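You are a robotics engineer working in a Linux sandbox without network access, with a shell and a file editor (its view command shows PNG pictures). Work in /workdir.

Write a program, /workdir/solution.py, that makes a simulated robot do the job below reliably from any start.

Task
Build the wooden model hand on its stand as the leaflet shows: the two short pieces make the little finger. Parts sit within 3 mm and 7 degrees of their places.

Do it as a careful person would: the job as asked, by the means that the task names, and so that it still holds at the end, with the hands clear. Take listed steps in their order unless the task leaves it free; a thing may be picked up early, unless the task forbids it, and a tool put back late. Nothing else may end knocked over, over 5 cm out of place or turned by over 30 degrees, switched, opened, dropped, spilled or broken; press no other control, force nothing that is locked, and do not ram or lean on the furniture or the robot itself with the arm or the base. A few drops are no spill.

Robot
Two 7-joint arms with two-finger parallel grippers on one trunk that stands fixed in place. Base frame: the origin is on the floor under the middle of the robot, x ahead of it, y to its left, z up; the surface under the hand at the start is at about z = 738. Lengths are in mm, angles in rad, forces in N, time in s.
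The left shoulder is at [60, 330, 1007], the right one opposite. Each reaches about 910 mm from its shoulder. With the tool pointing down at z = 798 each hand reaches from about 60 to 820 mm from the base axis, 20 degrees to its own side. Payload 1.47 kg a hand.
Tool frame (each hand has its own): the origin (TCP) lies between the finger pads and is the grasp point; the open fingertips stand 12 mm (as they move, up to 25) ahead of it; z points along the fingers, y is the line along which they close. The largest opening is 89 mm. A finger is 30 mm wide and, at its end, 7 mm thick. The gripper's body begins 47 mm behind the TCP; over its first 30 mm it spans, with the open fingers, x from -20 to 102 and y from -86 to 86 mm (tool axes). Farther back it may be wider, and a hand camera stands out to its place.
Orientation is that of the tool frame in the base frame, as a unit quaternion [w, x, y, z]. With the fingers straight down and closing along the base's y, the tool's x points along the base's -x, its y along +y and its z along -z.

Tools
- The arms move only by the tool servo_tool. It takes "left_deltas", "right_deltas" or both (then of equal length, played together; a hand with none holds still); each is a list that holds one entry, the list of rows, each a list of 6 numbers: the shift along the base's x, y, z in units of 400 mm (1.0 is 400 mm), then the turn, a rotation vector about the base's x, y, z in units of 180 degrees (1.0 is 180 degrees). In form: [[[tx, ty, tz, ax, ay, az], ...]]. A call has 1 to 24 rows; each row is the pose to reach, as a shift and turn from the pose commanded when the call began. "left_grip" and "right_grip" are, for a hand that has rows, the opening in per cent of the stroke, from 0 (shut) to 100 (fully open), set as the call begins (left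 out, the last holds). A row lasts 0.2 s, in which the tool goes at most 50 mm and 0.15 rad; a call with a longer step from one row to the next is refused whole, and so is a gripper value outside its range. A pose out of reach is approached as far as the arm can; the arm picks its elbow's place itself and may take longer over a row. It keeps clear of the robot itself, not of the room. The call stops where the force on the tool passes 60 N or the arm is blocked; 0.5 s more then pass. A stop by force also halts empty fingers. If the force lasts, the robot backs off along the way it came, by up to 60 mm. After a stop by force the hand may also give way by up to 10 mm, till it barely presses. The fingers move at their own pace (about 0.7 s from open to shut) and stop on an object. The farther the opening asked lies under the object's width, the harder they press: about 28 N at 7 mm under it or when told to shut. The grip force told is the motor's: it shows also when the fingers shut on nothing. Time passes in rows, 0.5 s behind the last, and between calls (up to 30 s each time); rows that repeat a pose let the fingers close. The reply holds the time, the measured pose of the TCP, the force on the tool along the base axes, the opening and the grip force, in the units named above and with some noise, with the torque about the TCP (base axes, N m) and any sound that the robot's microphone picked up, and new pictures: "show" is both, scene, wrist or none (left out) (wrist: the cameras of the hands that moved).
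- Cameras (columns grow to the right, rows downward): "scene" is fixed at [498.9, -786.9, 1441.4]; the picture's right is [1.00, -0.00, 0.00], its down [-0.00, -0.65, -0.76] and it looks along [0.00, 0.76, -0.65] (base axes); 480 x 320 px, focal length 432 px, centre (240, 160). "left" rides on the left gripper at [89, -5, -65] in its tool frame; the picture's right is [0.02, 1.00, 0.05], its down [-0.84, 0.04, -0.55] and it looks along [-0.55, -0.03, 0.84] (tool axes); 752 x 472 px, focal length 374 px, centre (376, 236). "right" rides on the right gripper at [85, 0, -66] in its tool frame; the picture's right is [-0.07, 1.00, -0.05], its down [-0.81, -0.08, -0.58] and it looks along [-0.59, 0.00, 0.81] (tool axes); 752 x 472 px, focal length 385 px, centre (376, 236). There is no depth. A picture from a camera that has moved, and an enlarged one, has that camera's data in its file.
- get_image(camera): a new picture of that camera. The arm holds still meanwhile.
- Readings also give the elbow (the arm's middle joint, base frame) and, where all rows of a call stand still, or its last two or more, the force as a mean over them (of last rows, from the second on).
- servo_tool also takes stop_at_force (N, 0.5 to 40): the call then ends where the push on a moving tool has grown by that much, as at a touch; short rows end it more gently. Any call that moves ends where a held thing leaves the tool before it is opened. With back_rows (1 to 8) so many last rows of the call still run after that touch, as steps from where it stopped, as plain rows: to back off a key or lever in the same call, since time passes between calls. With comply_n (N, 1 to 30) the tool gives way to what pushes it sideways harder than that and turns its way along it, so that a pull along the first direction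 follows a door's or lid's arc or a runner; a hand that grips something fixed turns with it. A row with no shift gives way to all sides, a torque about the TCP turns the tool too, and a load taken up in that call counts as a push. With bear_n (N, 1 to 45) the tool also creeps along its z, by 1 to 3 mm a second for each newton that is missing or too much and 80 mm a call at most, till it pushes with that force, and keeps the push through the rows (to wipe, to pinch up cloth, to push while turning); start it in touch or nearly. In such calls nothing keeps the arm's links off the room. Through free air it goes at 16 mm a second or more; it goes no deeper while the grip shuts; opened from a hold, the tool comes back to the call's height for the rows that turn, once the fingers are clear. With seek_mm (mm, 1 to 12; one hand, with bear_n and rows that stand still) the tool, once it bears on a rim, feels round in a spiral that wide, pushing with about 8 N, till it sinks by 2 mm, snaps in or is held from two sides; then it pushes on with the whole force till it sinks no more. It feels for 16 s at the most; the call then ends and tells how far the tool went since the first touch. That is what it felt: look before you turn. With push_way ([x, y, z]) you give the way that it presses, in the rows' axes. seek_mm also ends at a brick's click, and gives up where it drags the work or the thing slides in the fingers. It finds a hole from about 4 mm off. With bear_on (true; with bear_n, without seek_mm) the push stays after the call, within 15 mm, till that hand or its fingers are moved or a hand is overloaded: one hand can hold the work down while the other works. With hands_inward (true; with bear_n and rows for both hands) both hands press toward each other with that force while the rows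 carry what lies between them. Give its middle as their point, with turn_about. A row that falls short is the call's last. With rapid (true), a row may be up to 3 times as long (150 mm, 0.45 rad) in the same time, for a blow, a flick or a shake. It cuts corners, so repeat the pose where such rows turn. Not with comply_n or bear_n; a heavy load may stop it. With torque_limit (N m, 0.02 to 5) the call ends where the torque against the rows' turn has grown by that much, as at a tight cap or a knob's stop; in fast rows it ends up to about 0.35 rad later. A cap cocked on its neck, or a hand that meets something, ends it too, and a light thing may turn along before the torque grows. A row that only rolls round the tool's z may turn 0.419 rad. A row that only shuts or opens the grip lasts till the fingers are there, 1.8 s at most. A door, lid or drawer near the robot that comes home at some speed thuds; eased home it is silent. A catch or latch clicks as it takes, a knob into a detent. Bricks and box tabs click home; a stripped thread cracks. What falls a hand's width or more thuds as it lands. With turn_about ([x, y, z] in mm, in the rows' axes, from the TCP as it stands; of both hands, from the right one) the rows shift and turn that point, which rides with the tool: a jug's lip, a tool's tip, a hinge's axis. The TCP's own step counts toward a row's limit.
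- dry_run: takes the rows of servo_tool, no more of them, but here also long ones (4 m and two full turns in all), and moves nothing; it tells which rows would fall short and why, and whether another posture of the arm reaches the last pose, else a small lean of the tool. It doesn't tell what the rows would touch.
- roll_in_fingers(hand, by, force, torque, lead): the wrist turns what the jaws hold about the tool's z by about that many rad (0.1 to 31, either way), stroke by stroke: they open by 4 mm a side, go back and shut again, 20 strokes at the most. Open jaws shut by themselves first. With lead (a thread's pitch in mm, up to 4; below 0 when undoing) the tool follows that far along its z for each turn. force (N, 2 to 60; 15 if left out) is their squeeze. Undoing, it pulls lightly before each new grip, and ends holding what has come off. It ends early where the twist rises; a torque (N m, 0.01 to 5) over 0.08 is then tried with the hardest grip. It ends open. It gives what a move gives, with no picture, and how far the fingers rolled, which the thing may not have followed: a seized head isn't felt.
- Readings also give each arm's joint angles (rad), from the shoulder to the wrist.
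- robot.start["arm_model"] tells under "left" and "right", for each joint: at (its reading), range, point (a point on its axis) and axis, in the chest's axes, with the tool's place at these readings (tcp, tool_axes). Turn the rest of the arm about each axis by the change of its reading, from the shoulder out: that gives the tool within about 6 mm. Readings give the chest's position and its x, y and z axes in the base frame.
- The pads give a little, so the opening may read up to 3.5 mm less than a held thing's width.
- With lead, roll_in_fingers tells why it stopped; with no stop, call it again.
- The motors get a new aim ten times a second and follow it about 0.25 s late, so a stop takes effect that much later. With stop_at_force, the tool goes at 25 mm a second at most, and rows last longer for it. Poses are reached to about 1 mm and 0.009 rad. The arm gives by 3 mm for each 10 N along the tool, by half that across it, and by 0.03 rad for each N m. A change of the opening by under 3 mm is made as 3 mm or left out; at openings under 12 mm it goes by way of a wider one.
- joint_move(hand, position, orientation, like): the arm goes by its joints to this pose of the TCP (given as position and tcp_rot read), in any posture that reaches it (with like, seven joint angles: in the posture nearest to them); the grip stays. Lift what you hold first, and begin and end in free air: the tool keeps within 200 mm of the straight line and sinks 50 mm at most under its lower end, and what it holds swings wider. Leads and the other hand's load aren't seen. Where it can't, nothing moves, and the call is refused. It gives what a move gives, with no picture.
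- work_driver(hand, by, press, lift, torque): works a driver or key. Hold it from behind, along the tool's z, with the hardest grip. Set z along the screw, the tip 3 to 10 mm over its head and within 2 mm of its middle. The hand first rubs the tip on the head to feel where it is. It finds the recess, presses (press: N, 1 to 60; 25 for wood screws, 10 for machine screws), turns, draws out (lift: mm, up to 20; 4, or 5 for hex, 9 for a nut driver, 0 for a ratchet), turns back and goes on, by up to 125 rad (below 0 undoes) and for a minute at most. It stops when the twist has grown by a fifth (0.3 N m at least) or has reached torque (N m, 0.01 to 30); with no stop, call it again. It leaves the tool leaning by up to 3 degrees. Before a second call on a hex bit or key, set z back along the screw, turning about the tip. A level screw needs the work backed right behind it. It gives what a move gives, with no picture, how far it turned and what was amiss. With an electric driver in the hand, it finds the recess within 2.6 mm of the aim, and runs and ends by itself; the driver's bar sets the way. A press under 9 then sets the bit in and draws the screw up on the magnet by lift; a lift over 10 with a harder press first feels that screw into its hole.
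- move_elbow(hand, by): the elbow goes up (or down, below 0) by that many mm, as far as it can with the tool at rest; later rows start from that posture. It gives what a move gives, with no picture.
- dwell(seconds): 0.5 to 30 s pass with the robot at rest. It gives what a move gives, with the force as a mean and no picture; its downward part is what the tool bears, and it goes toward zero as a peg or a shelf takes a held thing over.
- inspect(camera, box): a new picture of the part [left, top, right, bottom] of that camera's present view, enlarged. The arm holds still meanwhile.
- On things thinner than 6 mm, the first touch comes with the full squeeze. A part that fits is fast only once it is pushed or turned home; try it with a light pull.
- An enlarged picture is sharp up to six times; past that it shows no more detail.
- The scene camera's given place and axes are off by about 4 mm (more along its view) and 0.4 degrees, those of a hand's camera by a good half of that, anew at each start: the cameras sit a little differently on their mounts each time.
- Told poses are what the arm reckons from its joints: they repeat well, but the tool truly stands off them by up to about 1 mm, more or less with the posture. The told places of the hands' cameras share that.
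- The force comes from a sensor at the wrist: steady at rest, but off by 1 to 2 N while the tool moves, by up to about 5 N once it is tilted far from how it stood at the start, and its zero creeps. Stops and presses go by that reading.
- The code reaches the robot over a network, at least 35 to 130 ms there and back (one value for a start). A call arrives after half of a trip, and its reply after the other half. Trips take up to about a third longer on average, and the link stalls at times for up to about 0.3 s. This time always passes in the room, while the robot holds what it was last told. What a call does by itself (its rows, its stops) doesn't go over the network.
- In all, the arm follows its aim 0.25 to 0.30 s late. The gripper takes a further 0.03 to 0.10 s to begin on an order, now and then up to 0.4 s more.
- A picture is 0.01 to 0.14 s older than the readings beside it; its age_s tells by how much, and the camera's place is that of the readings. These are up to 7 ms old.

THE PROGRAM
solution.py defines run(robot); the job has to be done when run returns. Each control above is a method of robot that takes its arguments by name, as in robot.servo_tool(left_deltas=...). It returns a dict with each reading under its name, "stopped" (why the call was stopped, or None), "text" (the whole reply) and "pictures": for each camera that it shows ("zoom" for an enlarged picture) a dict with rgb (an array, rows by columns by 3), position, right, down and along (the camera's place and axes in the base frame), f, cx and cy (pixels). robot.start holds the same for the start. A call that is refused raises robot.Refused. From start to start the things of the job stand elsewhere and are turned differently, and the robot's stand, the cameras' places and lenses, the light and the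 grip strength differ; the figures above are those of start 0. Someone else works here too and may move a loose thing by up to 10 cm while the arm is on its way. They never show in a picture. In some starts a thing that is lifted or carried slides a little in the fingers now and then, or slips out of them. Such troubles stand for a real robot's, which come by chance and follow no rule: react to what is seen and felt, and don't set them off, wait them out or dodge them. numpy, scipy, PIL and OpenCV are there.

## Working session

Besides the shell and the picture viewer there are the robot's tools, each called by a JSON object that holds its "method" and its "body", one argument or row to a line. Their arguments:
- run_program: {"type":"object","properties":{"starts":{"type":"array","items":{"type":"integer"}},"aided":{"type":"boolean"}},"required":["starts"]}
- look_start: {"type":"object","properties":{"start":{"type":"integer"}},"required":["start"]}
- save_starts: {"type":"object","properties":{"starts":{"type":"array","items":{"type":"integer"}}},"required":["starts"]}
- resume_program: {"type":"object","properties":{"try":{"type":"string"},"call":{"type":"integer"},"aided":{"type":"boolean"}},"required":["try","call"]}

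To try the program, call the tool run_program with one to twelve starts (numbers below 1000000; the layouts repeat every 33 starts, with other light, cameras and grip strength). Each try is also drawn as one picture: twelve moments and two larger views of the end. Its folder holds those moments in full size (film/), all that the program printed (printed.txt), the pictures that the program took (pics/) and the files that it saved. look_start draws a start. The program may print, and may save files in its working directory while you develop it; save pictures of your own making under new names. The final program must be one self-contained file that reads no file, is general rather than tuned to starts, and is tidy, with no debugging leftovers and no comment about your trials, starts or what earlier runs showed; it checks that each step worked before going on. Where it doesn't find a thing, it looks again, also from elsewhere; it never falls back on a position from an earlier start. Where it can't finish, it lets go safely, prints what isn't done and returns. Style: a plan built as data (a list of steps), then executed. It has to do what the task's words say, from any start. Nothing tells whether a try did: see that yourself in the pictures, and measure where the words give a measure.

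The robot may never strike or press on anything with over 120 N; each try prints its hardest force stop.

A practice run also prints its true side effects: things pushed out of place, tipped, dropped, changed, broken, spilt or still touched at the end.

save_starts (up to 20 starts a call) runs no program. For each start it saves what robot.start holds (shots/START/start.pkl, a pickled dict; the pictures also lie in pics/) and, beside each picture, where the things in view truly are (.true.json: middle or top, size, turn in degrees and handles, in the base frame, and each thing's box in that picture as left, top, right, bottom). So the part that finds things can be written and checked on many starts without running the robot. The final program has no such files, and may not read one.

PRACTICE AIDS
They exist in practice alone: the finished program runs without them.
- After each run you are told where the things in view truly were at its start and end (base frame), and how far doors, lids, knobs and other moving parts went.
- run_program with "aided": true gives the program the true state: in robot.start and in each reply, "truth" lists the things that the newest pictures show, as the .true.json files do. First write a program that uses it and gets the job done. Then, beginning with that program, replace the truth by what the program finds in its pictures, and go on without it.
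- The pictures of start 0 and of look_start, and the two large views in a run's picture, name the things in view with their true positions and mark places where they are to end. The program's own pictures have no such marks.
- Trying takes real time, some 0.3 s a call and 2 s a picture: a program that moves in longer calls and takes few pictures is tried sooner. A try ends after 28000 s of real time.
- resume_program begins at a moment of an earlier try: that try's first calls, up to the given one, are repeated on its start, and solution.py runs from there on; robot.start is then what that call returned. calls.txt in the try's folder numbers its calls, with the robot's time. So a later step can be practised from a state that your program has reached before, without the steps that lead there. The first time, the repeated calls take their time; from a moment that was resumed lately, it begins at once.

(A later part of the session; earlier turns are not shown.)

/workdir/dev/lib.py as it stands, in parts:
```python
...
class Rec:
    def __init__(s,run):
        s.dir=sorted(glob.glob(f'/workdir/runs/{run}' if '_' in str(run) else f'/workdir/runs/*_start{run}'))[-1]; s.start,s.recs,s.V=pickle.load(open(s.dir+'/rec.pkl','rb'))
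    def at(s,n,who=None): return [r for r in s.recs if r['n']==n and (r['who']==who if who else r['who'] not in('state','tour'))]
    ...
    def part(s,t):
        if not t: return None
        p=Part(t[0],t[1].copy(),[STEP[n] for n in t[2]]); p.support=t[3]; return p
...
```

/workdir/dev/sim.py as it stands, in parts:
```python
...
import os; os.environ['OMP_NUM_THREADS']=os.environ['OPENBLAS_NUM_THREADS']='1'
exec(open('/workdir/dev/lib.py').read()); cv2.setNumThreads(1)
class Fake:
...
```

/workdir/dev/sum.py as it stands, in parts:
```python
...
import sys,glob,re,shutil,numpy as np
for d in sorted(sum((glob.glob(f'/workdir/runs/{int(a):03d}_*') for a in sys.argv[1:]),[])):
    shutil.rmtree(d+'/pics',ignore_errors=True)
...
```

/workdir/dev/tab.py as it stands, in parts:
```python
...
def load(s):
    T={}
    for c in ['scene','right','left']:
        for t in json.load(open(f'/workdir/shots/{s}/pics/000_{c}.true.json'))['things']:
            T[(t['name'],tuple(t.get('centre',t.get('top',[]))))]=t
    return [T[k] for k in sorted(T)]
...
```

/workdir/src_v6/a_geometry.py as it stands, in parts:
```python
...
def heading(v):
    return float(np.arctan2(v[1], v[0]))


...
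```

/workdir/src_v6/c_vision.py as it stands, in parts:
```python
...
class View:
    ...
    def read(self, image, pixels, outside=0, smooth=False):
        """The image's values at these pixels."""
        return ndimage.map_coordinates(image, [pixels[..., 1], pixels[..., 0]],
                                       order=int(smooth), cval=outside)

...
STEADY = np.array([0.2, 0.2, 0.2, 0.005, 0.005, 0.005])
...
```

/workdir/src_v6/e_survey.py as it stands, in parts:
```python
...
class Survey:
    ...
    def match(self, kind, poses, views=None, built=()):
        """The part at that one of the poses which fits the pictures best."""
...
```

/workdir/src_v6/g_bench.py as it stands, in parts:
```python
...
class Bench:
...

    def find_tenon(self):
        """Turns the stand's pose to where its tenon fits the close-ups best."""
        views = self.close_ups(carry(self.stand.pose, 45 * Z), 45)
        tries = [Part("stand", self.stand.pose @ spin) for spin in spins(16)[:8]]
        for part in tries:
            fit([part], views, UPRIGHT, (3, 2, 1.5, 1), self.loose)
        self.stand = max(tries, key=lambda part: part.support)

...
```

{"method": "run_program", "body": {
  "starts": [386,387,388,389,390,391,392,393,394,395]
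}}

```text
start 386: the program ran to its end; ended at 456 s after 348 calls; force stops 0; side effects: none; picture: runs/030_start386/film.png
truly, at the start (base frame, mm): wrist stand middle [666.0, -207.0, 770.0], turned -170.0 degrees; wooden palm middle [817.0, -24.0, 787.0], turned 126.0 degrees; long finger joint middle [320.0, 114.0, 762.0], turned 88.0 degrees; long fingertip middle [514.0, 257.0, 763.0], turned 106.0 degrees; long finger joint middle [671.0, 81.0, 762.0], turned 101.0 degrees; long fingertip middle [414.0, 40.0, 775.0], turned 128.0 degrees; long fingertip middle [451.0, 149.0, 775.0], turned -166.0 degrees; short finger joint middle [566.0, -110.0, 756.0], turned -158.0 degrees; short fingertip middle [493.0, -68.0, 756.0], turned -88.0 degrees; thick thumb middle [465.0, -9.0, 767.0], turned -77.0 degrees; peg board middle [451.0, 143.0, 747.0], turned -43.0 degrees; peep sight middle [764.0, -323.0, 760.0], turned -33.0 degrees; grooved post middle [832.0, -248.0, 820.0], turned -41.0 degrees; leaflet middle [776.0, 236.0, 868.0], turned -51.0 degrees; grooved post middle [873.0, -201.0, 820.0], turned -41.0 degrees
truly, at the end (base frame, mm): wrist stand middle [666.0, -207.0, 770.0], turned -170.0 degrees; wooden palm middle [674.0, -206.0, 834.0], turned -171.0 degrees; long finger joint middle [678.0, -205.0, 895.0], turned 98.0 degrees; long fingertip middle [655.0, -208.0, 928.0], turned 70.0 degrees; long finger joint middle [655.0, -209.0, 891.0], turned 81.0 degrees; long fingertip middle [700.0, -202.0, 927.0], turned 122.0 degrees; long finger joint middle [700.0, -202.0, 890.0], turned -47.0 degrees; long fingertip middle [678.0, -205.0, 932.0], turned 158.0 degrees; short finger joint middle [634.0, -212.0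, 878.0], turned -179.0 degrees; short fingertip middle [634.0, -212.0, 902.0], turned -109.0 degrees; thick thumb middle [735.0, -195.0, 845.0], turned -134.0 degrees
truly, parts that move: door lever turns from 0 (shut) to 40 (open) degrees: -0 at the start, -0 to -0 on the way, -0 at the end

start 387: the program ran to its end; ended at 471 s after 311 calls; force stops 0; side effects: none; picture: runs/030_start387/film.png
truly, at the start (base frame, mm): wrist stand middle [620.0, 200.0, 776.0], turned 151.0 degrees; wooden palm middle [818.0, 147.0, 792.0], turned 150.0 degrees; long finger joint middle [543.0, 80.0, 769.0], turned -81.0 degrees; long fingertip middle [451.0, 318.0, 769.0], turned -119.0 degrees; long finger joint middle [341.0, 213.0, 769.0], turned -33.0 degrees; long fingertip middle [576.0, 274.0, 769.0], turned 169.0 degrees; long finger joint middle [393.0, 234.0, 769.0], turned -134.0 degrees; long fingertip middle [453.0, 364.0, 769.0], turned 74.0 degrees; short finger joint middle [483.0, 121.0, 763.0], turned 98.0 degrees; short fingertip middle [739.0, 69.0, 763.0], turned 137.0 degrees; thick thumb middle [649.0, 12.0, 773.0], turned -108.0 degrees; peg board middle [485.0, 249.0, 755.0], turned -31.0 degrees; leaflet middle [774.0, 365.0, 879.0], turned -30.0 degrees
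truly, at the end (base frame, mm): wrist stand middle [620.0, 200.0, 776.0], turned 151.0 degrees; wooden palm middle [627.0, 196.0, 836.0], turned 150.0 degrees; long finger joint middle [648.0, 184.0, 888.0], turned -82.0 degrees; long fingertip middle [612.0, 205.0, 924.0], turned -149.0 degrees; long finger joint middle [611.0, 205.0, 889.0], turned 56.0 degrees; long fingertip middle [648.0, 184.0, 923.0], turned -116.0 degrees; long finger joint middle [629.0, 195.0, 893.0], turned -135.0 degrees; long fingertip middle [630.0, 195.0, 928.0], turned 44.0 degrees; short finger joint middle [593.0, 216.0, 878.0], turned -52.0 degrees; short fingertip middle [594.0, 216.0, 900.0], turned 122.0 degrees; thick thumb middle [677.0, 167.0, 847.0], turned -99.0 degrees; light switch rocker middle [735.0, 626.0, 1199.0], turned to 7.0 degrees (shut -7.0, open 7.0); peg board middle [485.0, 249.0, 755.0], turned -31.0 degrees; door lever middle [401.0, 870.0, 1026.0], turned to -0.0 degrees (shut 0.0, open 40.0); leaflet middle [774.0, 365.0, 879.0], turned -30.0 degrees
truly, parts that move: door lever turns from 0 (shut) to 40 (open) degrees: -0 at the start, -0 to -0 on the way, -0 at the end; light switch rocker turns from -7 (shut) to 7 (open) degrees: 7 at the start, 7 to 7 on the way, 7 at the end

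start 388: the program ran to its end; ended at 510 s after 366 calls; force stops 0; side effects: none; picture: runs/030_start388/film.png
truly, at the start (base frame, mm): wrist stand middle [700.0, 2.0, 763.0], turned -120.0 degrees; wooden palm middle [578.0, -174.0, 780.0], turned 121.0 degrees; long finger joint middle [540.0, 4.0, 756.0], turned 6.0 degrees; long fingertip middle [786.0, -90.0, 757.0], turned -149.0 degrees; long finger joint middle [562.0, 208.0, 756.0], turned 21.0 degrees; long fingertip middle [564.0, -87.0, 757.0], turned -35.0 degrees; long finger joint middle [403.0, -11.0, 756.0], turned 131.0 degrees; long fingertip middle [458.0, -52.0, 757.0], turned -69.0 degrees; short finger joint middle [609.0, 229.0, 750.0], turned -25.0 degrees; short fingertip middle [578.0, -13.0, 751.0], turned 85.0 degrees; thick thumb middle [674.0, -167.0, 760.0], turned 114.0 degrees; peg board middle [544.0, 92.0, 742.0], turned -56.0 degrees
truly, at the end (base frame, mm): wrist stand middle [700.0, 2.0, 763.0], turned -120.0 degrees; wooden palm middle [704.0, 9.0, 825.0], turned -122.0 degrees; long finger joint middle [694.0, -7.0, 880.0], turned -12.0 degrees; long fingertip middle [694.0, -7.0, 915.0], turned -105.0 degrees; long finger joint middle [717.0, 30.0, 879.0], turned -61.0 degrees; long fingertip middle [706.0, 11.0, 919.0], turned -22.0 degrees; long finger joint middle [706.0, 11.0, 884.0], turned 115.0 degrees; long fingertip middle [717.0, 30.0, 914.0], turned -83.0 degrees; short finger joint middle [683.0, -25.0, 868.0], turned 12.0 degrees; short fingertip middle [683.0, -25.0, 891.0], turned 113.0 degrees; thick thumb middle [734.0, 59.0, 836.0], turned 119.0 degrees; door lever middle [735.0, 688.0, 1013.0], turned to -0.0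 degrees (shut 0.0, open 40.0); peep sight middle [711.0, -450.0, 755.0], turned -67.0 degrees
truly, parts that move: door lever turns from 0 (shut) to 40 (open) degrees: -0 at the start, -0 to -0 on the way, -0 at the end

start 389: the program ran to its end; ended at 497 s after 362 calls; force stops 0; side effects: none; picture: runs/030_start389/film.png
truly, at the start (base frame, mm): wrist stand middle [700.0, -47.0, 783.0], turned 154.0 degrees; wooden palm middle [719.0, -201.0, 801.0], turned -74.0 degrees; long finger joint middle [593.0, 114.0, 788.0], turned -91.0 degrees; long fingertip middle [519.0, 163.0, 776.0], turned -13.0 degrees; long finger joint middle [710.0, 79.0, 775.0], turned 13.0 degrees; long fingertip middle [517.0, 112.0, 789.0], turned 83.0 degrees; long finger joint middle [523.0, -137.0, 775.0], turned -160.0 degrees; long fingertip middle [510.0, -84.0, 776.0], turned -97.0 degrees; short finger joint middle [767.0, 20.0, 768.0], turned -89.0 degrees; short fingertip middle [435.0, 18.0, 782.0], turned -19.0 degrees; thick thumb middle [657.0, -173.0, 779.0], turned 112.0 degrees; peg board middle [532.0, 58.0, 760.0], turned -59.0 degrees
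truly, at the end (base frame, mm): wrist stand middle [700.0, -47.0, 783.0], turned 154.0 degrees; wooden palm middle [707.0, -50.0, 850.0], turned 153.0 degrees; long finger joint middle [710.0, -52.0, 914.0], turned -118.0 degrees; long fingertip middle [710.0, -52.0, 953.0], turned -55.0 degrees; long finger joint middle [732.0, -63.0, 908.0], turned 2.0 degrees; long fingertip middle [732.0, -63.0, 947.0], turned 62.0 degrees; long finger joint middle [689.0, -41.0, 909.0], turned 112.0 degrees; long fingertip middle [690.0, -42.0, 948.0], turned -108.0 degrees; short finger joint middle [669.0, -31.0, 896.0], turned -85.0 degrees; short fingertip middle [669.0, -31.0, 922.0], turned -91.0 degrees; thick thumb middle [764.0, -79.0, 862.0], turned 95.0 degrees; door lever middle [684.0, 673.0, 1030.0], turned to -0.0 degrees (shut 0.0, open 40.0)
truly, parts that move: door lever turns from 0 (shut) to 40 (open) degrees: -0 at the start, -0 to -0 on the way, -0 at the end; light switch rocker turns from -7 (shut) to 7 (open) degrees: 7 at the start, 7 to 7 on the way, 7 at the end

start 390: the program ran to its end; ended at 489 s after 357 calls; force stops 0; side effects: none; picture: runs/030_start390/film.png
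truly, at the start (base frame, mm): wrist stand middle [575.0, 240.0, 780.0], turned -40.0 degrees; wooden palm middle [720.0, 61.0, 797.0], turned -125.0 degrees; long finger joint middle [405.0, 447.0, 773.0], turned 17.0 degrees; long fingertip middle [682.0, 152.0, 774.0], turned -162.0 degrees; long finger joint middle [470.0, 172.0, 773.0], turned -49.0 degrees; long fingertip middle [330.0, 231.0, 774.0], turned -103.0 degrees; long finger joint middle [387.0, 249.0, 785.0], turned 156.0 degrees; long fingertip middle [614.0, 68.0, 774.0], turned -58.0 degrees; short finger joint middle [539.0, 350.0, 767.0], turned 87.0 degrees; short fingertip middle [303.0, 279.0, 767.0], turned -167.0 degrees; thick thumb middle [485.0, 139.0, 777.0], turned -24.0 degrees; peg board middle [434.0, 327.0, 758.0], turned -32.0 degrees; leaflet middle [743.0, 462.0, 883.0], turned -29.0 degrees
truly, at the end (base frame, mm): wrist stand middle [575.0, 240.0, 780.0], turned -40.0 degrees; wooden palm middle [580.0, 235.0, 845.0], turned 140.0 degrees; long finger joint middle [566.0, 247.0, 901.0], turned -23.0 degrees; long fingertip middle [566.0, 247.0, 938.0], turned 113.0 degrees; long finger joint middle [583.0, 233.0, 905.0], turned -74.0 degrees; long fingertip middle [583.0, 233.0, 942.0], turned -127.0 degrees; long finger joint middle [600.0, 218.0, 900.0], turned 145.0 degrees; long fingertip middle [600.0, 218.0, 937.0], turned 97.0 degrees; short finger joint middle [549.0, 261.0, 889.0], turned -104.0 degrees; short fingertip middle [549.0, 261.0, 913.0], turned -102.0 degrees; thick thumb middle [628.0, 196.0, 856.0], turned 33.0 degrees; peg board middle [434.0, 327.0, 758.0], turned -32.0 degrees; light switch rocker middle [690.0, 701.0, 1201.0], turned to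 7.0 degrees (shut -7.0, open 7.0); leaflet middle [743.0, 462.0, 883.0], turned -29.0 degrees
truly, parts that move: light switch rocker turns from -7 (shut) to 7 (open) degrees: 7 at the start, 7 to 7 on the way, 7 at the end

start 391: the program ran to its end; ended at 561 s after 385 calls; force stops 0; side effects: none; picture: runs/030_start391/film.png
truly, at the start (base frame, mm): wrist stand middle [716.0, -100.0, 771.0], turned 77.0 degrees; wooden palm middle [717.0, -372.0, 787.0], turned 86.0 degrees; long finger joint middle [624.0, -279.0, 764.0], turned -159.0 degrees; long fingertip middle [572.0, -101.0, 765.0], turned 139.0 degrees; long finger joint middle [444.0, -84.0, 764.0], turned -21.0 degrees; long fingertip middle [598.0, 174.0, 765.0], turned -6.0 degrees; long finger joint middle [745.0, -214.0, 764.0], turned -126.0 degrees; long fingertip middle [628.0, 117.0, 765.0], turned 24.0 degrees; short finger joint middle [693.0, -308.0, 758.0], turned 174.0 degrees; short fingertip middle [501.0, -72.0, 770.0], turned -165.0 degrees; thick thumb middle [584.0, -187.0, 768.0], turned 51.0 degrees; peg board middle [539.0, 15.0, 750.0], turned -52.0 degrees
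truly, at the end (base frame, mm): wrist stand middle [716.0, -100.0, 771.0], turned 77.0 degrees; wooden palm middle [717.0, -93.0, 831.0], turned -103.0 degrees; long finger joint middle [714.0, -111.0, 884.0], turned -82.0 degrees; long fingertip middle [714.0, -111.0, 919.0], turned 172.0 degrees; long finger joint middle [723.0, -69.0, 883.0], turned -34.0 degrees; long fingertip middle [723.0, -69.0, 918.0], turned -49.0 degrees; long finger joint middle [718.0, -90.0, 888.0], turned -64.0 degrees; long fingertip middle [718.0, -90.0, 923.0], turned 57.0 degrees; short finger joint middle [708.0, -130.0, 873.0], turned -110.0 degrees; short fingertip middle [708.0, -130.0, 896.0], turned -178.0 degrees; thick thumb middle [731.0, -36.0, 842.0], turned 33.0 degrees; door lever middle [650.0, 640.0, 1022.0], turned to -0.0 degrees (shut 0.0, open 40.0); door middle [453.0, 851.0, 1000.0], turned to 0.0 degrees (shut 0.0, open 100.0)
truly, parts that move: door lever turns from 0 (shut) to 40 (open) degrees: -0 at the start, -0 to -0 on the way, -0 at the end; door turns from 0 (shut) to 100 (open) degrees: 0 at the start, 0 to 0 on the way, 0 at the end

start 392: the program ran to its end; ended at 628 s after 424 calls; force stops 0; side effects: none; picture: runs/030_start392/film.png
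truly, at the start (base frame, mm): wrist stand middle [586.0, 7.0, 775.0], turned 141.0 degrees; wooden palm middle [717.0, -214.0, 791.0], turned -159.0 degrees; long finger joint middle [684.0, -9.0, 768.0], turned -91.0 degrees; long fingertip middle [455.0, -45.0, 769.0], turned -165.0 degrees; long finger joint middle [615.0, -101.0, 768.0], turned 30.0 degrees; long fingertip middle [549.0, -96.0, 769.0], turned -32.0 degrees; long finger joint middle [569.0, -131.0, 768.0], turned -49.0 degrees; long fingertip middle [331.0, 130.0, 769.0], turned -150.0 degrees; short finger joint middle [566.0, 245.0, 774.0], turned -56.0 degrees; short fingertip middle [522.0, 258.0, 774.0], turned -133.0 degrees; thick thumb middle [823.0, -83.0, 772.0], turned -177.0 degrees; peg board middle [516.0, 228.0, 754.0], turned -49.0 degrees
truly, at the end (base frame, mm): wrist stand middle [567.0, 87.0, 775.0], turned 141.0 degrees; wooden palm middle [572.0, 83.0, 835.0], turned 140.0 degrees; long finger joint middle [591.0, 67.0, 886.0], turned -39.0 degrees; long fingertip middle [575.0, 81.0, 925.0], turned -160.0 degrees; long finger joint middle [575.0, 81.0, 891.0], turned 35.0 degrees; long fingertip middle [559.0, 95.0, 922.0], turned -27.0 degrees; long finger joint middle [559.0, 94.0, 887.0], turned 105.0 degrees; long fingertip middle [590.0, 67.0, 921.0], turned -130.0 degrees; short finger joint middle [543.0, 107.0, 876.0], turned -51.0 degrees; short fingertip middle [543.0, 107.0, 898.0], turned -158.0 degrees; thick thumb middle [616.0, 46.0, 845.0], turned -128.0 degrees; door lever middle [494.0, 746.0, 1026.0], turned to -0.0 degrees (shut 0.0, open 40.0); peg board middle [516.0, 228.0, 754.0], turned -49.0 degrees
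truly, parts that move: door lever turns from 0 (shut) to 40 (open) degrees: -0 at the start, -0 to -0 on the way, -0 at the end; light switch rocker turns from -7 (shut) to 7 (open) degrees: 7 at the start, 7 to 7 on the way, 7 at the end

start 393: the program ran to its end; ended at 568 s after 416 calls; force stops 0; side effects: none; picture: runs/030_start393/film.png
truly, at the start (base frame, mm): wrist stand middle [534.0, -98.0, 767.0], turned -75.0 degrees; wooden palm middle [527.0, -229.0, 784.0], turned 29.0 degrees; long finger joint middle [577.0, 98.0, 772.0], turned -45.0 degrees; long fingertip middle [351.0, 195.0, 761.0], turned -39.0 degrees; long finger joint middle [445.0, 131.0, 772.0], turned 124.0 degrees; long fingertip middle [351.0, 115.0, 761.0], turned -72.0 degrees; long finger joint middle [453.0, 173.0, 772.0], turned 167.0 degrees; long fingertip middle [479.0, 53.0, 761.0], turned 15.0 degrees; short finger joint middle [351.0, -188.0, 754.0], turned 107.0 degrees; short fingertip middle [308.0, 178.0, 755.0], turned -45.0 degrees; thick thumb middle [400.0, -182.0, 764.0], turned 96.0 degrees; grooved post middle [465.0, -390.0, 819.0], turned -95.0 degrees; grooved post middle [527.0, -396.0, 819.0], turned -95.0 degrees; post holder middle [527.0, -396.0, 747.0], turned -95.0 degrees; sight stem middle [588.0, -401.0, 768.0], turned -95.0 degrees; peg board middle [488.0, 132.0, 746.0], turned -83.0 degrees
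truly, at the end (base frame, mm): wrist stand middle [534.0, -98.0, 767.0], turned -75.0 degrees; wooden palm middle [536.0, -105.0, 829.0], turned 105.0 degrees; long finger joint middle [532.0, -88.0, 883.0], turned 105.0 degrees; long fingertip middle [543.0, -129.0, 917.0], turned 5.0 degrees; long finger joint middle [543.0, -129.0, 882.0], turned -177.0 degrees; long fingertip middle [537.0, -108.0, 922.0], turned -27.0 degrees; long finger joint middle [537.0, -108.0, 887.0], turned -133.0 degrees; long fingertip middle [532.0, -87.0, 918.0], turned 74.0 degrees; short finger joint middle [526.0, -67.0, 871.0], turned -180.0 degrees; short fingertip middle [527.0, -67.0, 894.0], turned -1.0 degrees; thick thumb middle [551.0, -162.0, 840.0], turned -178.0 degrees; grooved post middle [465.0, -390.0, 819.0], turned -95.0 degrees; grooved post middle [527.0, -396.0, 819.0], turned -95.0 degrees; peep sight middle [356.0, -486.0, 759.0], turned -74.0 degrees; post holder middle [527.0, -396.0, 747.0], turned -95.0 degrees; sight stem middle [588.0, -401.0, 768.0], turned -95.0 degrees

start 394: the program ran to its end; ended at 748 s after 512 calls; force stops 0; side effects: none; picture: runs/030_start394/film.png
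truly, at the start (base frame, mm): wrist stand middle [367.0, 166.0, 770.0], turned -137.0 degrees; wooden palm middle [858.0, 142.0, 788.0], turned 53.0 degrees; long finger joint middle [698.0, 255.0, 762.0], turned 57.0 degrees; long fingertip middle [550.0, 88.0, 763.0], turned -6.0 degrees; long finger joint middle [514.0, 166.0, 762.0], turned 58.0 degrees; long fingertip middle [420.0, 381.0, 763.0], turned -74.0 degrees; long finger joint middle [536.0, 224.0, 762.0], turned -44.0 degrees; long fingertip middle [735.0, 199.0, 763.0], turned 122.0 degrees; short finger joint middle [511.0, 476.0, 756.0], turned -115.0 degrees; short fingertip middle [643.0, 63.0, 757.0], turned 82.0 degrees; thick thumb middle [542.0, 329.0, 780.0], turned -154.0 degrees; peg board middle [470.0, 324.0, 747.0], turned -32.0 degrees
truly, at the end (base frame, mm): wrist stand middle [367.0, 166.0, 770.0], turned -137.0 degrees; wooden palm middle [373.0, 171.0, 837.0], turned -137.0 degrees; long finger joint middle [359.0, 157.0, 896.0], turned -80.0 degrees; long fingertip middle [359.0, 157.0, 934.0], turned -113.0 degrees; long finger joint middle [376.0, 173.0, 900.0], turned -46.0 degrees; long fingertip middle [376.0, 173.0, 938.0], turned 134.0 degrees; long finger joint middle [393.0, 189.0, 895.0], turned -164.0 degrees; long fingertip middle [393.0, 189.0, 933.0], turned 45.0 degrees; short finger joint middle [342.0, 141.0, 883.0], turned 50.0 degrees; short fingertip middle [342.0, 141.0, 908.0], turned -26.0 degrees; thick thumb middle [420.0, 214.0, 849.0], turned 149.0 degrees; peg board middle [470.0, 324.0, 747.0], turned -32.0 degrees; light switch rocker middle [755.0, 654.0, 1190.0], turned to 7.0 degrees (shut -7.0, open 7.0)
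truly, parts that move: light switch rocker turns from -7 (shut) to 7 (open) degrees: 7 at the start, 7 to 7 on the way, 7 at the end

start 395: the program ran to its end; ended at 612 s after 476 calls; force stops 0; side effects: none; picture: runs/030_start395/film.png
truly, at the start (base frame, mm): wrist stand middle [591.0, -113.0, 771.0], turned -160.0 degrees; wooden palm middle [368.0, -216.0, 787.0], turned 93.0 degrees; long finger joint middle [443.0, -43.0, 763.0], turned 119.0 degrees; long fingertip middle [545.0, 34.0, 776.0], turned 161.0 degrees; long finger joint middle [419.0, 126.0, 763.0], turned 151.0 degrees; long fingertip middle [503.0, 89.0, 776.0], turned -170.0 degrees; long finger joint middle [605.0, 173.0, 763.0], turned -94.0 degrees; long fingertip middle [378.0, -99.0, 764.0], turned 32.0 degrees; short finger joint middle [540.0, 187.0, 757.0], turned 8.0 degrees; short fingertip middle [584.0, 54.0, 770.0], turned 124.0 degrees; thick thumb middle [578.0, -249.0, 768.0], turned 54.0 degrees; grooved post middle [450.0, -341.0, 823.0], turned -156.0 degrees; grooved post middle [475.0, -397.0, 823.0], turned -156.0 degrees; peep sight middle [335.0, -377.0, 763.0], turned -60.0 degrees; post holder middle [475.0, -397.0, 751.0], turned -156.0 degrees; peg board middle [572.0, 40.0, 750.0], turned -113.0 degrees
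truly, at the end (base frame, mm): wrist stand middle [591.0, -112.0, 771.0], turned -160.0 degrees; wooden palm middle [598.0, -110.0, 832.0], turned -159.0 degrees; long finger joint middle [621.0, -101.0, 885.0], turned 111.0 degrees; long fingertip middle [601.0, -108.0, 926.0], turned 153.0 degrees; long finger joint middle [601.0, -108.0, 890.0], turned 127.0 degrees; long fingertip middle [581.0, -116.0, 922.0], turned 166.0 degrees; long finger joint middle [581.0, -116.0, 886.0], turned -57.0 degrees; long fingertip middle [621.0, -101.0, 921.0], turned 24.0 degrees; short finger joint middle [561.0, -123.0, 874.0], turned -16.0 degrees; short fingertip middle [562.0, -123.0, 898.0], turned 116.0 degrees; thick thumb middle [653.0, -88.0, 843.0], turned 95.0 degrees; grooved post middle [475.0, -397.0, 823.0], turned -156.0 degrees; grooved post middle [450.0, -341.0, 823.0], turned -156.0 degrees; sight stem middle [501.0, -454.0, 772.0], turned -156.0 degrees; post holder middle [475.0, -397.0, 751.0], turned -156.0 degrees; peep sight middle [335.0, -377.0, 763.0], turned -60.0 degrees
```

```bash
cd /workdir && python3 dev/sum.py 30
```

```text
== 030_start386 [347 t456 c71] END The hand is built. | surveys 1 merit 1.27 id 0.87@62 pick 0.00@0 held 0.67@129 base 0.75@218 sits 0.69@174 rests 0 watch 2
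     [68 t132 c37]   REFUSED joint_move was refused: it found no way there; nothing moved right [804.4, -28.8, 1136.9] [0.812, 0.654, -
== 030_start387 [311 t471 c90] END The hand is built. | surveys 1 merit 1.15 id 0.78@163 pick 0.00@0 held 0.75@175 base 0.79@77 sits 0.83@108 rests 0 watch 1
== 030_start388 [364 t510 c89] END The hand is built. | surveys 1 merit 1.34 id 0.83@119 pick 0.00@0 held 0.63@129 base 0.77@74 sits 0.82@112 rests 0 watch 3
     [216 t319 c64]   REFUSED joint_move was refused: it found no way there; nothing moved right [594.9, 220.4, 843.1] [1.3, 1.021, -0.
     [217 t322 c64]   REFUSED joint_move was refused: it found no way there; nothing moved right [627.5, 45.0, 825.4] [0.948, 0.688, -0
== 030_start389 [361 t497 c90] END The hand is built. | surveys 1 merit 1.27 id 0.84@57 pick 0.00@0 held 0.64@216 base 0.82@124 sits 0.82@267 rests 0 watch 2
     [180 t258 c49]   REFUSED joint_move was refused: it found no way there; nothing moved right [514.2, -151.4, 867.7] [0.19, 0.047, 0
== 030_start390 [357 t488 c81] END The hand is built. | surveys 1 merit 1.19 id 0.82@183 pick 0.00@0 held 0.69@131 base 0.78@136 sits 0.83@108 rests 0 watch 2
== 030_start391 [385 t561 c139] END The hand is built. | surveys 1 merit 1.05 id 0.58@76 pick 0.00@0 held 0.58@153 base 0.68@372 sits 0.68@339 rests 0 watch 4
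== 030_start392 [424 t628 c193] END The hand is built. | surveys 2 merit 1.19 id 0.88@399 pick 0.00@0 held 0.63@232 base 0.73@166 sits 0.72@239 rests 0 watch 5
     palm: the stand is no longer where it was
     [127 t254 c117]   STOP servo_tool 7 stopped in row 8 (right hand): force
== 030_start393 [416 t568 c129] END The hand is built. | surveys 1 merit 1.23 id 0.68@377 pick 0.00@0 held 0.44@314 base 0.57@314 sits 0.46@403 rests 0 watch 10
     [231 t328 c71]   STOP servo_tool 7 stopped in row 9 (right hand): force
== 030_start394 [512 t748 c152] END The hand is built. | surveys 3 merit 1.27 id 0.61@429 pick 0.00@0 held 0.09@224 base 0.70@237 sits 0.31@243 rests 3 watch 2
     [62 t116 c26]   STOP joint_move None stopped (left hand): the held thing left the tool; the commanded pose is now the measured one
     palm: the palm is no longer in the fingers
     [120 t224 c75]   STOP servo_tool 3 stopped in row 5 (left hand): force
     [145 t257 c81]   STOP servo_tool 3 stopped in row 6 (left hand): force
     palm: the palm had to be pushed into the open
     [205 t371 c124]   STOP servo_tool 3 stopped in row 6 (left hand): force
== 030_start395 [476 t612 c111] END The hand is built. | surveys 1 merit 1.21 id 0.73@80 pick 0.00@0 held 0.67@283 base 0.74@156 sits 0.86@232 rests 0 watch 6
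     [100 t178 c66]   STOP servo_tool 7 stopped in row 9 (left hand): force
     [111 t186 c67]   STOP servo_tool 7 stopped in row 8 (left hand): force
     [114 t192 c67]   STOP servo_tool 7 stopped in row 9 (left hand): force
     [117 t196 c67]   STOP servo_tool 7 stopped in row 8 (left hand): force
     [120 t202 c67]   STOP servo_tool 7 stopped in row 9 (left hand): force
     [123 t206 c67]   STOP servo_tool 7 stopped in row 10 (left hand): force
     [126 t211 c67]   STOP servo_tool 7 stopped in row 8 (left hand): force
     [129 t216 c67]   STOP servo_tool 7 stopped in row 8 (left hand): force
     [132 t221 c67]   STOP servo_tool 7 stopped in row 8 (left hand): force
     ... 18 [417 t548 c105]   STOP servo_tool 7 stopped in row 8 (right hand): the force on the tool changed by as much as was asked; the commanded pose now lies on the row's line, as far along as the tool got
```

```bash
cd /workdir && cat > dev/part.sh <<'E'
# part.sh RUN_START FROM TO
grep -v "^$" /workdir/runs/$1/printed.txt | awk -v a=$2 -v b=$3 '{if (match($0,/^\[[0-9]+/)) n=substr($0,2,RLENGTH-1)+0; if (n>=a && n<=b) print}' | grep -v "^     [lst][oh].* up 1.0\|calibrate" | sed -E 's/ t[0-9]+ c[0-9]+\]/]/; s/ stopped in row.*hand\)//; s/the force on the tool changed.*/F/; s/ +/ /g' | cut -c1-150
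E
sh dev/part.sh 030_start395 76 175 | grep -v "STOP\|above"; echo; sh dev/part.sh 030_start394 205 245
```

```text
[80] identify lrs palm 0.73 e133 d[0.6 1.7 0.2] r[-0. 0. 0.1]
[83] grasp l palm 0.76 e91 d[ 0.1 0.2 -0.4] r[-0. 0. 0.]
[85] PUT palm open -0.3 cost 0.2 tcp[ 583.3 -115.4 846.9] z[ 0.6 0.21 -0.77] x [0.7 0.3 0.6]
[89] sight lrs palm 0.86 e263 d[-0.2 -0.1 0.1] r[-0. 0.3 0.2] stand 0.77 e235 d[-0.4 -0.3 0.4] r[ 0.1 -0.1 0.6]
[94] sight lrs palm 0.86 e247 d[-0. -0.2 0.1] r[-0.1 0.1 0. ] stand 0.81 e209 d[0. 0.5 0.3] r[0.2 0. 2.7]
[98] sight lrs palm 0.87 e243 d[0. 0.1 0.1] r[ 0. 0.1 -0. ] stand 0.80 e207 d[-0. -0.3 -0. ] r[0. 0. 1.1]
[101] home [ 0.62 19.49 0.02] [0.1, -0.1, -1.2]
[105] sight lrs palm 0.87 e241 d[-0.1 0. 0.1] r[-0.1 0.1 0. ] stand 0.79 e200 d[0.1 0.1 0.3] r[ 0. 0. -0.1]
[106] watch right True [ 605. -245. 936.]
[109] sight lrs palm 0.88 e349 d[0. 0.1 0.3] r[-0.2 0.1 0.4] stand 0.77 e212 d[ 0.1 -0.2 -0.5] r[-0.1 0. -1.8]
[112] home [ 0.86 19.94 0.03] [0.1, -0.1, -1.3]
[115] home [ 0.62 19.64 0.03] [0.2, 0.1, -1.3]
[118] home [ 0.06 19.94 0.03] [0.1, -0.2, -1.2]
[121] home [ 0.89 19.23 0.03] [0.1, 0.0, -1.1]
[124] home [ 0.94 19.51 0.03] [0.1, -0.2, -0.9]
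[127] home [ 0.41 20.33 0.03] [0.2, -0.3, -1.4]
[130] home [ 0.17 19.43 0.03] [0.1, -0.1, -1.3]
[133] home [ 0.34 19.23 0.03] [0.1, 0.0, -1.3]
[136] home [ 0.29 19.64 0.03] [0.2, -0.2, -1.2]
[139] home [ 0.53 19.74 0.03] [0.2, -0.3, -1.4]
[142] home [ 0.52 19.43 0.03] [-0.1, -0.2, -1.5]
[145] home [ 0.83 19.9 0.03] [0.1, 0.0, -1.2]
[148] home [ 0.28 19.71 0.03] [0.0, -0.2, -1.3]
[152] sight lrs palm 0.87 e342 d[-0.2 0.1 0.2] r[0. 0.2 0.1] stand 0.75 e200 d[-0.1 0.4 0.1] r[ 0.2 0.1 -0.6]
[153] watch right True [ 623. -302. 988.]
[156] sight lrs palm 0.88 e347 d[-0.2 -0.2 0.1] r[0. 0.3 0.1] stand 0.74 e195 d[-0.2 0.5 0.7] r[ 0.3 0.2 -0.9]
[159] home [ 0.53 19.48 0.02] [0.2, -0.3, -1.2]
[162] home [ 0.72 18.83 0.02] [0.0, -0.3, -1.3]
[165] home [ 0.96 19.83 0.02] [0.2, -0.2, -1.2]
[167] home [ 0.75 -0.28 0.02] [-1.8, 0.1, 3.2]
[172] sits lrs palm 0.90 e423 d[ 0.3 1. -0.6] r[-0.4 -0.3 0.9] stand 0.83 e234 d[ 0.9 0.8 -0.2] r[-0.2 -0.3 -0.1]
[172] NOTE 0.6 mm 0.2 deg
[172] CHOOSE thumb right [ 578. -248. 742.] cost 0.3+0.1+0.0 tcp[-9. 0. 39.8] z[ 0.64 -0. -0.77] to [651. -87. 859.]

[205] STOP servo_tool 3: F
[205] home [0.7 1.61 0. ] [-0.2, 0.2, 0.1]
[207] CHOOSE palm right [607. 176. 759.] cost 7.6+1.0+0.6 tcp[-11.7 15.7 106.7] z[ 0. -1. -0.] to [386. 163. 894.]
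[215] identify lrs palm 0.79 e435 d[ 0.6 -0.2 1.4] r[-0.5 -0.4 -0.1]
[218] grasp r palm 0.64 e76 d[ 0.2 -0.2 -0.4] r[ 0.1 0.2 -0.1]
[224] sight lrs palm 0.09 e-225 d[ 0.1 -0.1 -0.1] r[ 0. 0. -0.1]
[224] slid lrs palm 0.78 e355 d[ -2.4 1.1 -12. ] r[18.1 5.5 -4.5]
[224] slid lrs palm 0.67 e260 d[-2.3 0.9 -3.6] r[17.8 5.1 -4.4]
[224] slid lrs palm 0.80 e374 d[-1.4 1.1 -6. ] r[17.5 -0.1 -5.3]
[224] slid lrs palm 0.82 e393 d[3. 0.5 6.2] r[ 0.9 -4.3 -0.1]
[224] slid lrs palm 0.82 e393 d[-0.2 0.2 -1.6] r[-4. 1.9 1.5]
[224] slid lrs palm 0.82 e393 d[1.7 1.1 3. ] r[16.9 -5.6 -6.1]
[224] slid lrs palm 0.82 e393 d[-0.8 0.9 -3.8] r[ 6.8 0.9 -1.9]
[224] slid lrs palm 0.82 e393 d[-0.5 0.6 -2.7] r[ 1.4 1.4 -0.2]
[224] slid lrs palm 0.82 e392 d[-1.1 1.1 -4.9] r[12.3 0.5 -3.6]
[224] slid lrs palm 0.82 e392 d[2.6 0.8 5.2] r[ 6.3 -4.8 -2.1]
[224] slid lrs palm 0.82 e393 d[2.2 1. 4.1] r[11.6 -5.2 -4.1]
[224] PUT palm open -0.2 cost 0.9 tcp[383.6 169.4 899.5] z[-0.8 0.43 -0.41] x [ 0.4 -0.2 -0.9]
[228] sight ls palm 0.79 e112 d[-0.1 -0.3 0. ] r[-0.4 0. 0.3] stand 0.72 e202 d[ 2.1 -0.9 -0.4] r[-0.1 -0. 1. ]
[233] sight lrs palm 0.82 e246 d[-0.2 0.1 -0. ] r[ 0.1 0. -0.1] stand 0.74 e106 d[0.4 0.4 1.2] r[ 0.1 0.5 -2.5]
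[237] sight lrs palm 0.83 e254 d[0.1 0. 0.1] r[-0. -0.1 0. ] stand 0.70 e95 d[-0.1 0.1 0.1] r[ 0.1 0.3 -0.8]
[237] above [ 0.25 21.22 0.02] [-0.5, -0.3, -1.9]
[239] home [ 0.4 -1.56 0.02] [-1.1, -0.1, -0.5]
[243] sits ls palm 0.31 e-25 d[-2.3 1.1 -0.3] r[-0. 0.2 -0.7] stand 0.68 e56 d[-2.3 0.7 -0.3] r[ 0.2 0. -0.2]
[244] watch left True [325. 290. 972.]
```

```bash
cd /workdir && cat > dev/yaw.py <<'E'
exec(open('/workdir/dev/lib.py').read())
TY=[92,137,101,95,-64,-52,-23,-33,-62,-105,-38,-119,-70,-103,-65,69,67,-58,-163,105,-53,156,-8,-170,151,-120,154,-40,77,141,-75,-137,-160]
import re
for d in sorted(sum((glob.glob(f'/workdir/runs/{int(a):03d}_*') for a in sys.argv[1:]),[])):
    s=int(d.split('start')[-1]); _,recs,_=pickle.load(open(d+'/rec.pkl','rb')); t=TY[s%33]
    e=lambda P:(np.degrees(heading(P[:,0]))-t+90)%180-90
    out=[]
    ft=[r for r in recs if r['who']=='find_tenon'][:8]; b=max(ft,key=lambda r:r['after'][0][3]); out.append('T%.1f'%e(b['after'][0][1]))
    for r in recs:
        if r['who']=='sight' and len(r['after'])==2 and r['after'][1][0]=='stand' and r['spread'][0] is not None and np.allclose(r['spread'][0],STEADY): out.append('%.1f'%e(r['after'][1][1]))
        if r['who']=='sits' and r['after'][0][0]=='palm': out.append('P%.1f'%e(r['after'][0][1]))
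    txt=open(d+'/printed.txt').read(); txt=txt[:txt.index('NOTE')]; txt=txt[txt.rindex('PUT palm'):]
    print(s,txt.count(' home '),' '.join(out))
E
python3 dev/yaw.py 28 29 30; cat src/c_vision.py
```

```text
363 1 T-0.1 -0.2 0.2 0.5 P0.4
364 1 T-0.9 -1.2 -2.3 P-1.7
365 1 T-1.2 -0.4 -1.7 P-0.5
366 1 T-0.7 -0.3 -1.0 P-0.6
367 1 T0.5 -0.6 0.6 P-0.7
368 1 T-0.9 -0.6 -1.2 P-0.4
369 1 T-0.1 -0.4 1.2 P-0.1
370 1 T-2.3 0.1 -1.1 P-0.2
371 2 T-0.5 -0.5 0.6 0.5 0.5 P0.8
372 2 T0.7 0.5 1.9 2.1 2.1 -1.0 -3.1 -3.1 P-1.0
373 1 T-2.1 -1.1 -0.8 P-1.4
374 1 T0.3 1.0 2.6 3.1 P0.3
375 1 T-0.1 -0.5 -0.3 P0.1
376 2 T-0.2 0.4 0.4 0.7 -0.1 -0.1 -0.2 -0.4 -0.4 P-0.2 P-0.2
377 1 T-0.4 -1.1 -0.2 P-0.6
378 1 T1.2 1.8 2.4 P1.2
379 1 T0.8 0.6 2.4 4.1 P2.2
380 1 T-0.0 -0.3 0.0 0.3 P0.3
381 1 T0.1 0.5 0.9 P0.5
382 1 T0.5 0.4 0.8 P0.2
383 1 T-0.6 -1.1 -1.1 P-0.9
384 1 T-3.1 0.5 1.5 P0.5
385 1 T-0.5 -0.4 -0.5 P-0.6
386 1 T0.0 -0.6 -0.2 P-0.2
387 1 T-1.2 -0.5 -0.9 P-0.6
388 1 T-0.0 0.3 -0.7 P0.0
389 1 T-1.1 -1.1 -2.4 P-1.0
390 1 T-0.6 -0.3 0.6 P-0.3
391 1 T-2.2 1.2 2.0 P1.2
392 2 T20.1 -0.2 -1.7 -1.6 -1.8 P-1.9
393 1 T0.2 -0.1 -0.3 -0.7 -0.8 P0.2
394 1 T0.4 1.6 -0.9 -1.8 P-2.5 P-0.8
395 18 T-0.6 0.1 2.7 3.8 3.7 2.0 1.4 1.1 P2.0
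# ------------------------------------------------------------------ vision

class Optics:
    """What the pictures have taught: the kit's size and how each camera really sits."""

    def __init__(self):
        self.gains = {name: np.ones(3) for name in ("left", "right", "scene")}
        self.reset()

    def reset(self):
        self.scale = 1.0
        self.trim = {name: np.zeros(6) for name in self.gains}

    def balance(self, camera, rgb):
        """Takes the brightest things in a whole picture as white."""
        pixels = cv2.blur(np.float32(rgb), (3, 3))[::4, ::4].reshape(-1, 3) + 1
        white = np.median(pixels[pixels.min(1) >= np.percentile(pixels.min(1), 95)], 0)
        self.gains[camera] = np.clip(white[1] / white, 0.9, 1.1)


# Outline points, the normals of the planes through them and the camera, how far out
# along those the edge lies, mm per pixel, how sure the edge is and how sure it should be.
Edges = namedtuple("Edges", "points planes gap grain trust expected")


def camera_pose(picture):
    pose = shift(picture["position"])
    pose[:3, :3] = np.array([picture[k] for k in ("right", "down", "along")]).T
    return pose


class View:
    """One picture, with its colour maps and a mask of what hides the table."""

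    def __init__(self, picture, camera, optics):
        self.camera, self.optics = camera, optics
        self.told = camera_pose(picture)
        self.f = picture["f"]
        self.middle = np.array([picture["cx"], picture["cy"]]) - 0.5
        self.rgb = picture["rgb"]
        r, g, b = cv2.split(cv2.GaussianBlur(np.float32(self.rgb * optics.gains[camera]), (0, 0), 0.9))
        total = r + g + b + 60
        self.warmth = (1.3 * r - 0.3 * g - b) / total
        self.redness = (r - g) / total
        self.light = (r + g + b) / 3
        self.glare = cv2.blur(self.rgb[..., 0], (3, 3)) > 240
        self.hidden = np.zeros(r.shape, np.uint8)
        self.slack = np.zeros(3)
        self.doubt = 0.4
        self.mend_glare()

    def mend_glare(self):
        """Gives overexposed patches the colour of wood where wood surrounds them."""
        patches, count = ndimage.label(self.glare & (self.warmth < 0.09))
        borders = cv2.dilate(np.float32(patches), None) * (patches == 0)
        wooden = ndimage.sum((self.warmth >= 0.09) - 0.22, borders, np.arange(count + 1)) > 0
        self.warmth[wooden[patches] & (patches > 0)] = 0.12

    @property
    def pose(self):
        trim = self.optics.trim[self.camera]
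        return shift(self.slack) @ self.told @ shift(trim[:3]) @ turn(trim[3:])

    def stuffs(self):
        """Masks of wood, of the green mat, and of other pale and dark things."""
        wood = (self.warmth > 0.065) & (self.redness > -0.01)
        mat = (self.redness < min(0.33 * np.percentile(self.redness, 4), -0.01)) & ~wood & ~self.glare
        dark = self.light < 0.5 * np.percentile(self.light, 98)
        other = ~wood & ~mat
        masks = np.dstack([wood, mat, other & ~dark, other & dark])
        return np.float32(masks & (self.hidden == 0)[..., None])

    def project(self, points):
        """Pixels and depths of points given in the base frame."""
        pose = self.pose
        local = (points - pose[:3, 3]) @ pose[:3, :3]
        depth = np.maximum(local[..., 2], 1.0)
        return self.middle + self.f * local[..., :2] / depth[..., None], depth

    def read(self, image, pixels, outside=0, smooth=False):
        """The image's values at these pixels."""
        return ndimage.map_coordinates(image, [pixels[..., 1], pixels[..., 0]],
                                       order=int(smooth), cval=outside)

    def wood_shown(self, points):
        """For each point: 1 if the picture shows wood at its place, -1 if something else, 0 if it is hidden."""
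        pixels = self.project(points)[0]
        wooden = (self.read(self.warmth, pixels) > 0.04) | (self.read(self.light, pixels) > 240)
        return np.where(wooden, 1, -1) * (self.read(self.hidden, pixels, 1) == 0)

    def paint(self, mask, points, margin=0.0):
        """Fills the outline of a convex solid, widened by a margin in mm."""
        pixels, depth = self.project(points)
        if depth.min() > 1:
            hull = cv2.convexHull(np.int32(np.clip(np.round(pixels), -20000, 20000)))
            cv2.fillConvexPoly(mask, hull, 1)
            if margin:
                width = int(min(2 * margin * self.f / depth.mean(), 3000)) + 1
                cv2.polylines(mask, [hull], True, 1, width)

    def depth_of(self, solid):
        return self.project(solid.points.mean(0))[1]

    def cover(self, solids, margin=0.0):
        """The mask of what the wooden ones of these solids cover."""
        mask = np.zeros_like(self.hidden)
        for solid in solids:
            if solid.look != "dark":
                self.paint(mask, solid.points, margin)
        return mask

    def surroundings(self, part, parts):
        """Masks of what may stand in front of the part, and of the other parts behind it."""
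        depth = max(map(self.depth_of, part.solids(self.optics.scale)))
        solids = [s for other in set(parts) - {part} for s in other.solids(self.optics.scale)]
        return (self.cover([s for s in solids if self.depth_of(s) < depth], 0.7) | self.hidden,
                self.cover([s for s in solids if self.depth_of(s) >= depth], 0.7))

    def rim(self, points):
        """Points along a convex solid's outline, and the outward normals in the picture."""
        pixels, depth = self.project(points)
        order = cv2.convexHull(np.float32(pixels), returnPoints=False)[:, 0]
        order = np.r_[order, order[0]]
        sides = np.diff(pixels[order], axis=0)
        ends = np.r_[0, np.cumsum(np.linalg.norm(sides, axis=1) + 1e-9)]
        step = max(2.0, self.f / depth.mean(), ends[-1] / 150)
        at = np.arange(step / 2, ends[-1], step)
        side = np.searchsorted(ends, at) - 1
        share = ((at - ends[side]) / (ends[side + 1] - ends[side]))[:, None]
        found = points[order[side]] * (1 - share) + points[order[side + 1]] * share
        return found, unit(sides[side][:, ::-1] * [1, -1])

    def outline(self, part, surroundings, reach):
        """The part's outline as far as it is in sight: points, normals and looks."""
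        solids = part.solids(self.optics.scale)
        rims = [self.rim(solid.points) for solid in solids]
        points, normals = (np.vstack(column) for column in zip(*rims))
        looks = np.concatenate([[s.look] * len(rim[0]) for s, rim in zip(solids, rims)])
        pixels, depth = self.project(points)
        front, behind = surroundings
        beyond = pixels + 2.5 * normals
        far = beyond + ((reach + 1.5) * self.f / depth)[:, None] * normals
        clear = (self.read(front, beyond, 1) | self.read(front, pixels - normals, 1)) == 0
        clear &= self.read(behind, beyond) <= self.read(behind, far)
        clear &= (self.read(self.cover(solids), pixels + 1.5 * normals) == 0) | np.isin(looks, ("peg", "tenon"))
        return points[clear], normals[clear], looks[clear]

    def edges(self, part, surroundings, reach):
        """Seeks the picture's edges within reach (mm) of the part's outline."""
        points, normals, looks = self.outline(part, surroundings, reach)
        if not len(points):
            return None
        pixels, depth = self.project(points)
        grain = depth / self.f
        span = int(np.clip(reach / grain.mean(), 2, 120)) + 1
        steps = np.arange(-span - 2, span + 3)
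        line = pixels[:, None] + steps[:, None] * normals[:, None]
        values = np.array([self.read(image, line, np.nan, True)
                           for image in (self.warmth, self.redness, self.light)])
        values[:, self.read(self.hidden, line) > 0] = np.nan
        warmth, redness, light = values[0], values[1], values[2] + 20
        colour = np.array([warmth * light, 1.5 * redness * light, 0.2 * light])
        change = np.linalg.norm(colour[..., 1:-3] - colour[..., 3:-1]
                                + 0.5 * (colour[..., :-4] - colour[..., 4:]), axis=0)
        middle, before, after = change[:, 1:-1], change[:, :-2], change[:, 2:]
        warmer, redder, lighter = (v[:, 1:-5] - v[:, 5:-1] for v in (warmth, redness, 0.2 * np.log(light)))
        wood = warmth > 0.055
        dark, pegs = (looks == "dark")[:, None], (looks == "peg")[:, None] & wood[:, 5:-1]
        cue = np.select([dark, pegs], [redder - lighter, warmer - lighter], warmer)
        contrast = middle / light[:, 3:-3]
        peak = (middle >= before) & (middle > after) & (contrast > 0.045)
        wooden = ndimage.maximum_filter1d((warmth > 0.04) | (light > 250), 5, mode="nearest", origin=2)[:, 1:-5]
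        peak &= np.where(dark | pegs, cue > 0.02, wooden)
        merit = np.where(peak, np.minimum(contrast, 0.1) + np.clip(cue, 0, 0.15), 0)
        best = (np.arange(len(points)), np.argmax(merit * np.exp(-(steps[3:-3] / span) ** 2), 1))
        bend = np.minimum(before[best] - 2 * middle[best] + after[best], -1e-9)
        offset = steps[3:-3][best[1]] + 0.5 * (before[best] - after[best]) / bend
        trust = np.where(merit[best] > 0, np.clip(cue[best] / 0.06, 0.3, 1), 0)
        expected = np.where(wood[:, span + 5] & wood[:, span] & (looks == "wood"), 0.3, 1.0)
        planes = np.c_[normals, -np.sum(normals * (pixels - self.middle), 1) / self.f]
        gap = np.where(trust > 0, offset, 0) * grain / np.linalg.norm(planes, axis=1)
        return Edges(points, unit(planes) @ self.pose[:3, :3].T, gap, grain, trust,
                     np.maximum(expected, trust))


SEEN, SURE = 0.35, 0.68

# How far a part may be from where it is believed to be: shifts, then turns, in its own axes.
FIXED = np.full(6, 1e-4)
UPRIGHT = np.array([20, 20, 1.0, 1e-4, 1e-4, 0.5])
STEADY = np.array([0.2, 0.2, 0.2, 0.005, 0.005, 0.005])
SLID = np.array([4, 0.2, 4, 0.005, 0.1, 0.005])
SWUNG = np.array([4, 4, 4, 0.05, 0.1, 0.05])
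RELEASED = np.array([4, 4, 4, 0.02, 0.02, 0.02])
MOUNTED = np.array([4, 4, 2, 0.01, 0.01, 0.05])
OPTICS_SPREAD = {"scale": [0.05], "left": [2.0] * 3 + [0.004] * 3, "right": [2.0] * 3 + [0.004] * 3,
                 "scene": [5.0] * 3 + [0.008] * 3}


def fit(parts, views, spread=UPRIGHT, reaches=(6, 4, 2.5, 1.5, 1), around=(), calibrate=()):
    """Moves the parts till their outlines lie on the pictures' edges.

    spread tells how far a part may shift and turn (its own axes). calibrate names what
    else is fitted: the kit's "scale" and the seats of cameras. Each part's support
    becomes the share of its outline that was found; its evidence also grows with the length.
    """
    if not views:
        return
    optics = views[0].optics
    cameras = list(optics.trim)
    size = 6 * len(parts)
    trims = size + 1
    slacks = trims + 6 * len(cameras)
    spreads = np.concatenate([np.broadcast_to(spread, (len(parts), 6)).ravel(),
                              *(np.multiply(OPTICS_SPREAD[name], 1 if name in calibrate else 1e-4)
                                for name in ("scale", *cameras)),
                              np.repeat([view.doubt for view in views], 3)])
    spreads[[6 * p + 5 for p, part in enumerate(parts) if part.kind in PIECES]] = 1e-4
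    gone = np.zeros(len(spreads))
    gone[trims:slacks] = np.concatenate([optics.trim[c] * (c in calibrate) for c in cameras])
    for view in views:
        view.slack = np.zeros(3)
    surroundings = {}
    for reach in reaches:
        normal = np.diag(spreads ** -2.0)
        pull = -gone / spreads ** 2
        tally = np.zeros((len(parts), 2))
        pivots = [part.middle(optics.scale) for part in parts]
        for v, view in enumerate(views):
            eye, axes = view.pose[:3, 3], view.pose[:3, :3]
            for p, part in enumerate(parts):
                if (v, p) not in surroundings or len(parts) > 1:
                    surroundings[v, p] = view.surroundings(part, [*parts, *around])
                edges = view.edges(part, surroundings[v, p], reach)
                if edges is None:
                    continue
                points, planes, gap, grain, trust, expected = edges
                tally[p] += trust @ np.exp(-(gap / (0.6 + 0.7 * grain)) ** 2), expected.sum()
                weight = trust / ((0.3 + grain) * (1 + (gap / (0.35 * reach + 0.5 * grain)) ** 2)) ** 2
                own = part.pose[:3, :3]
                slope = np.c_[planes @ own, np.cross(points - pivots[p], planes) @ own,
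                              np.sum(planes * (points - part.pose[:3, 3]), 1),
                              -planes @ axes, -np.cross(points - eye, planes) @ axes, -planes]
                trim = trims + 6 * cameras.index(view.camera)
                at = np.r_[6 * p:6 * p + 6, size, trim:trim + 6, slacks + 3 * v:slacks + 3 * v + 3]
                normal[np.ix_(at, at)] += slope.T @ (slope * weight[:, None])
                pull[at] += slope.T @ (weight * gap)
        change = np.linalg.solve(normal, pull)
        gone += change
        for p, part in enumerate(parts):
            part.pose = nudged(part.pose, *change[6 * p:6 * p + 6].reshape(2, 3) @ part.pose[:3, :3].T, pivots[p])
            part.support, part.evidence = tally[p, 0] / (tally[p, 1] + 5), tally[p] @ [1, -0.4]
        optics.scale *= 1 + change[size]
        for camera, step in zip(cameras, change[trims:slacks].reshape(-1, 6)):
            optics.trim[camera] += step
        for view, step in zip(views, change[slacks:].reshape(-1, 3)):
            view.slack = view.slack + step
```

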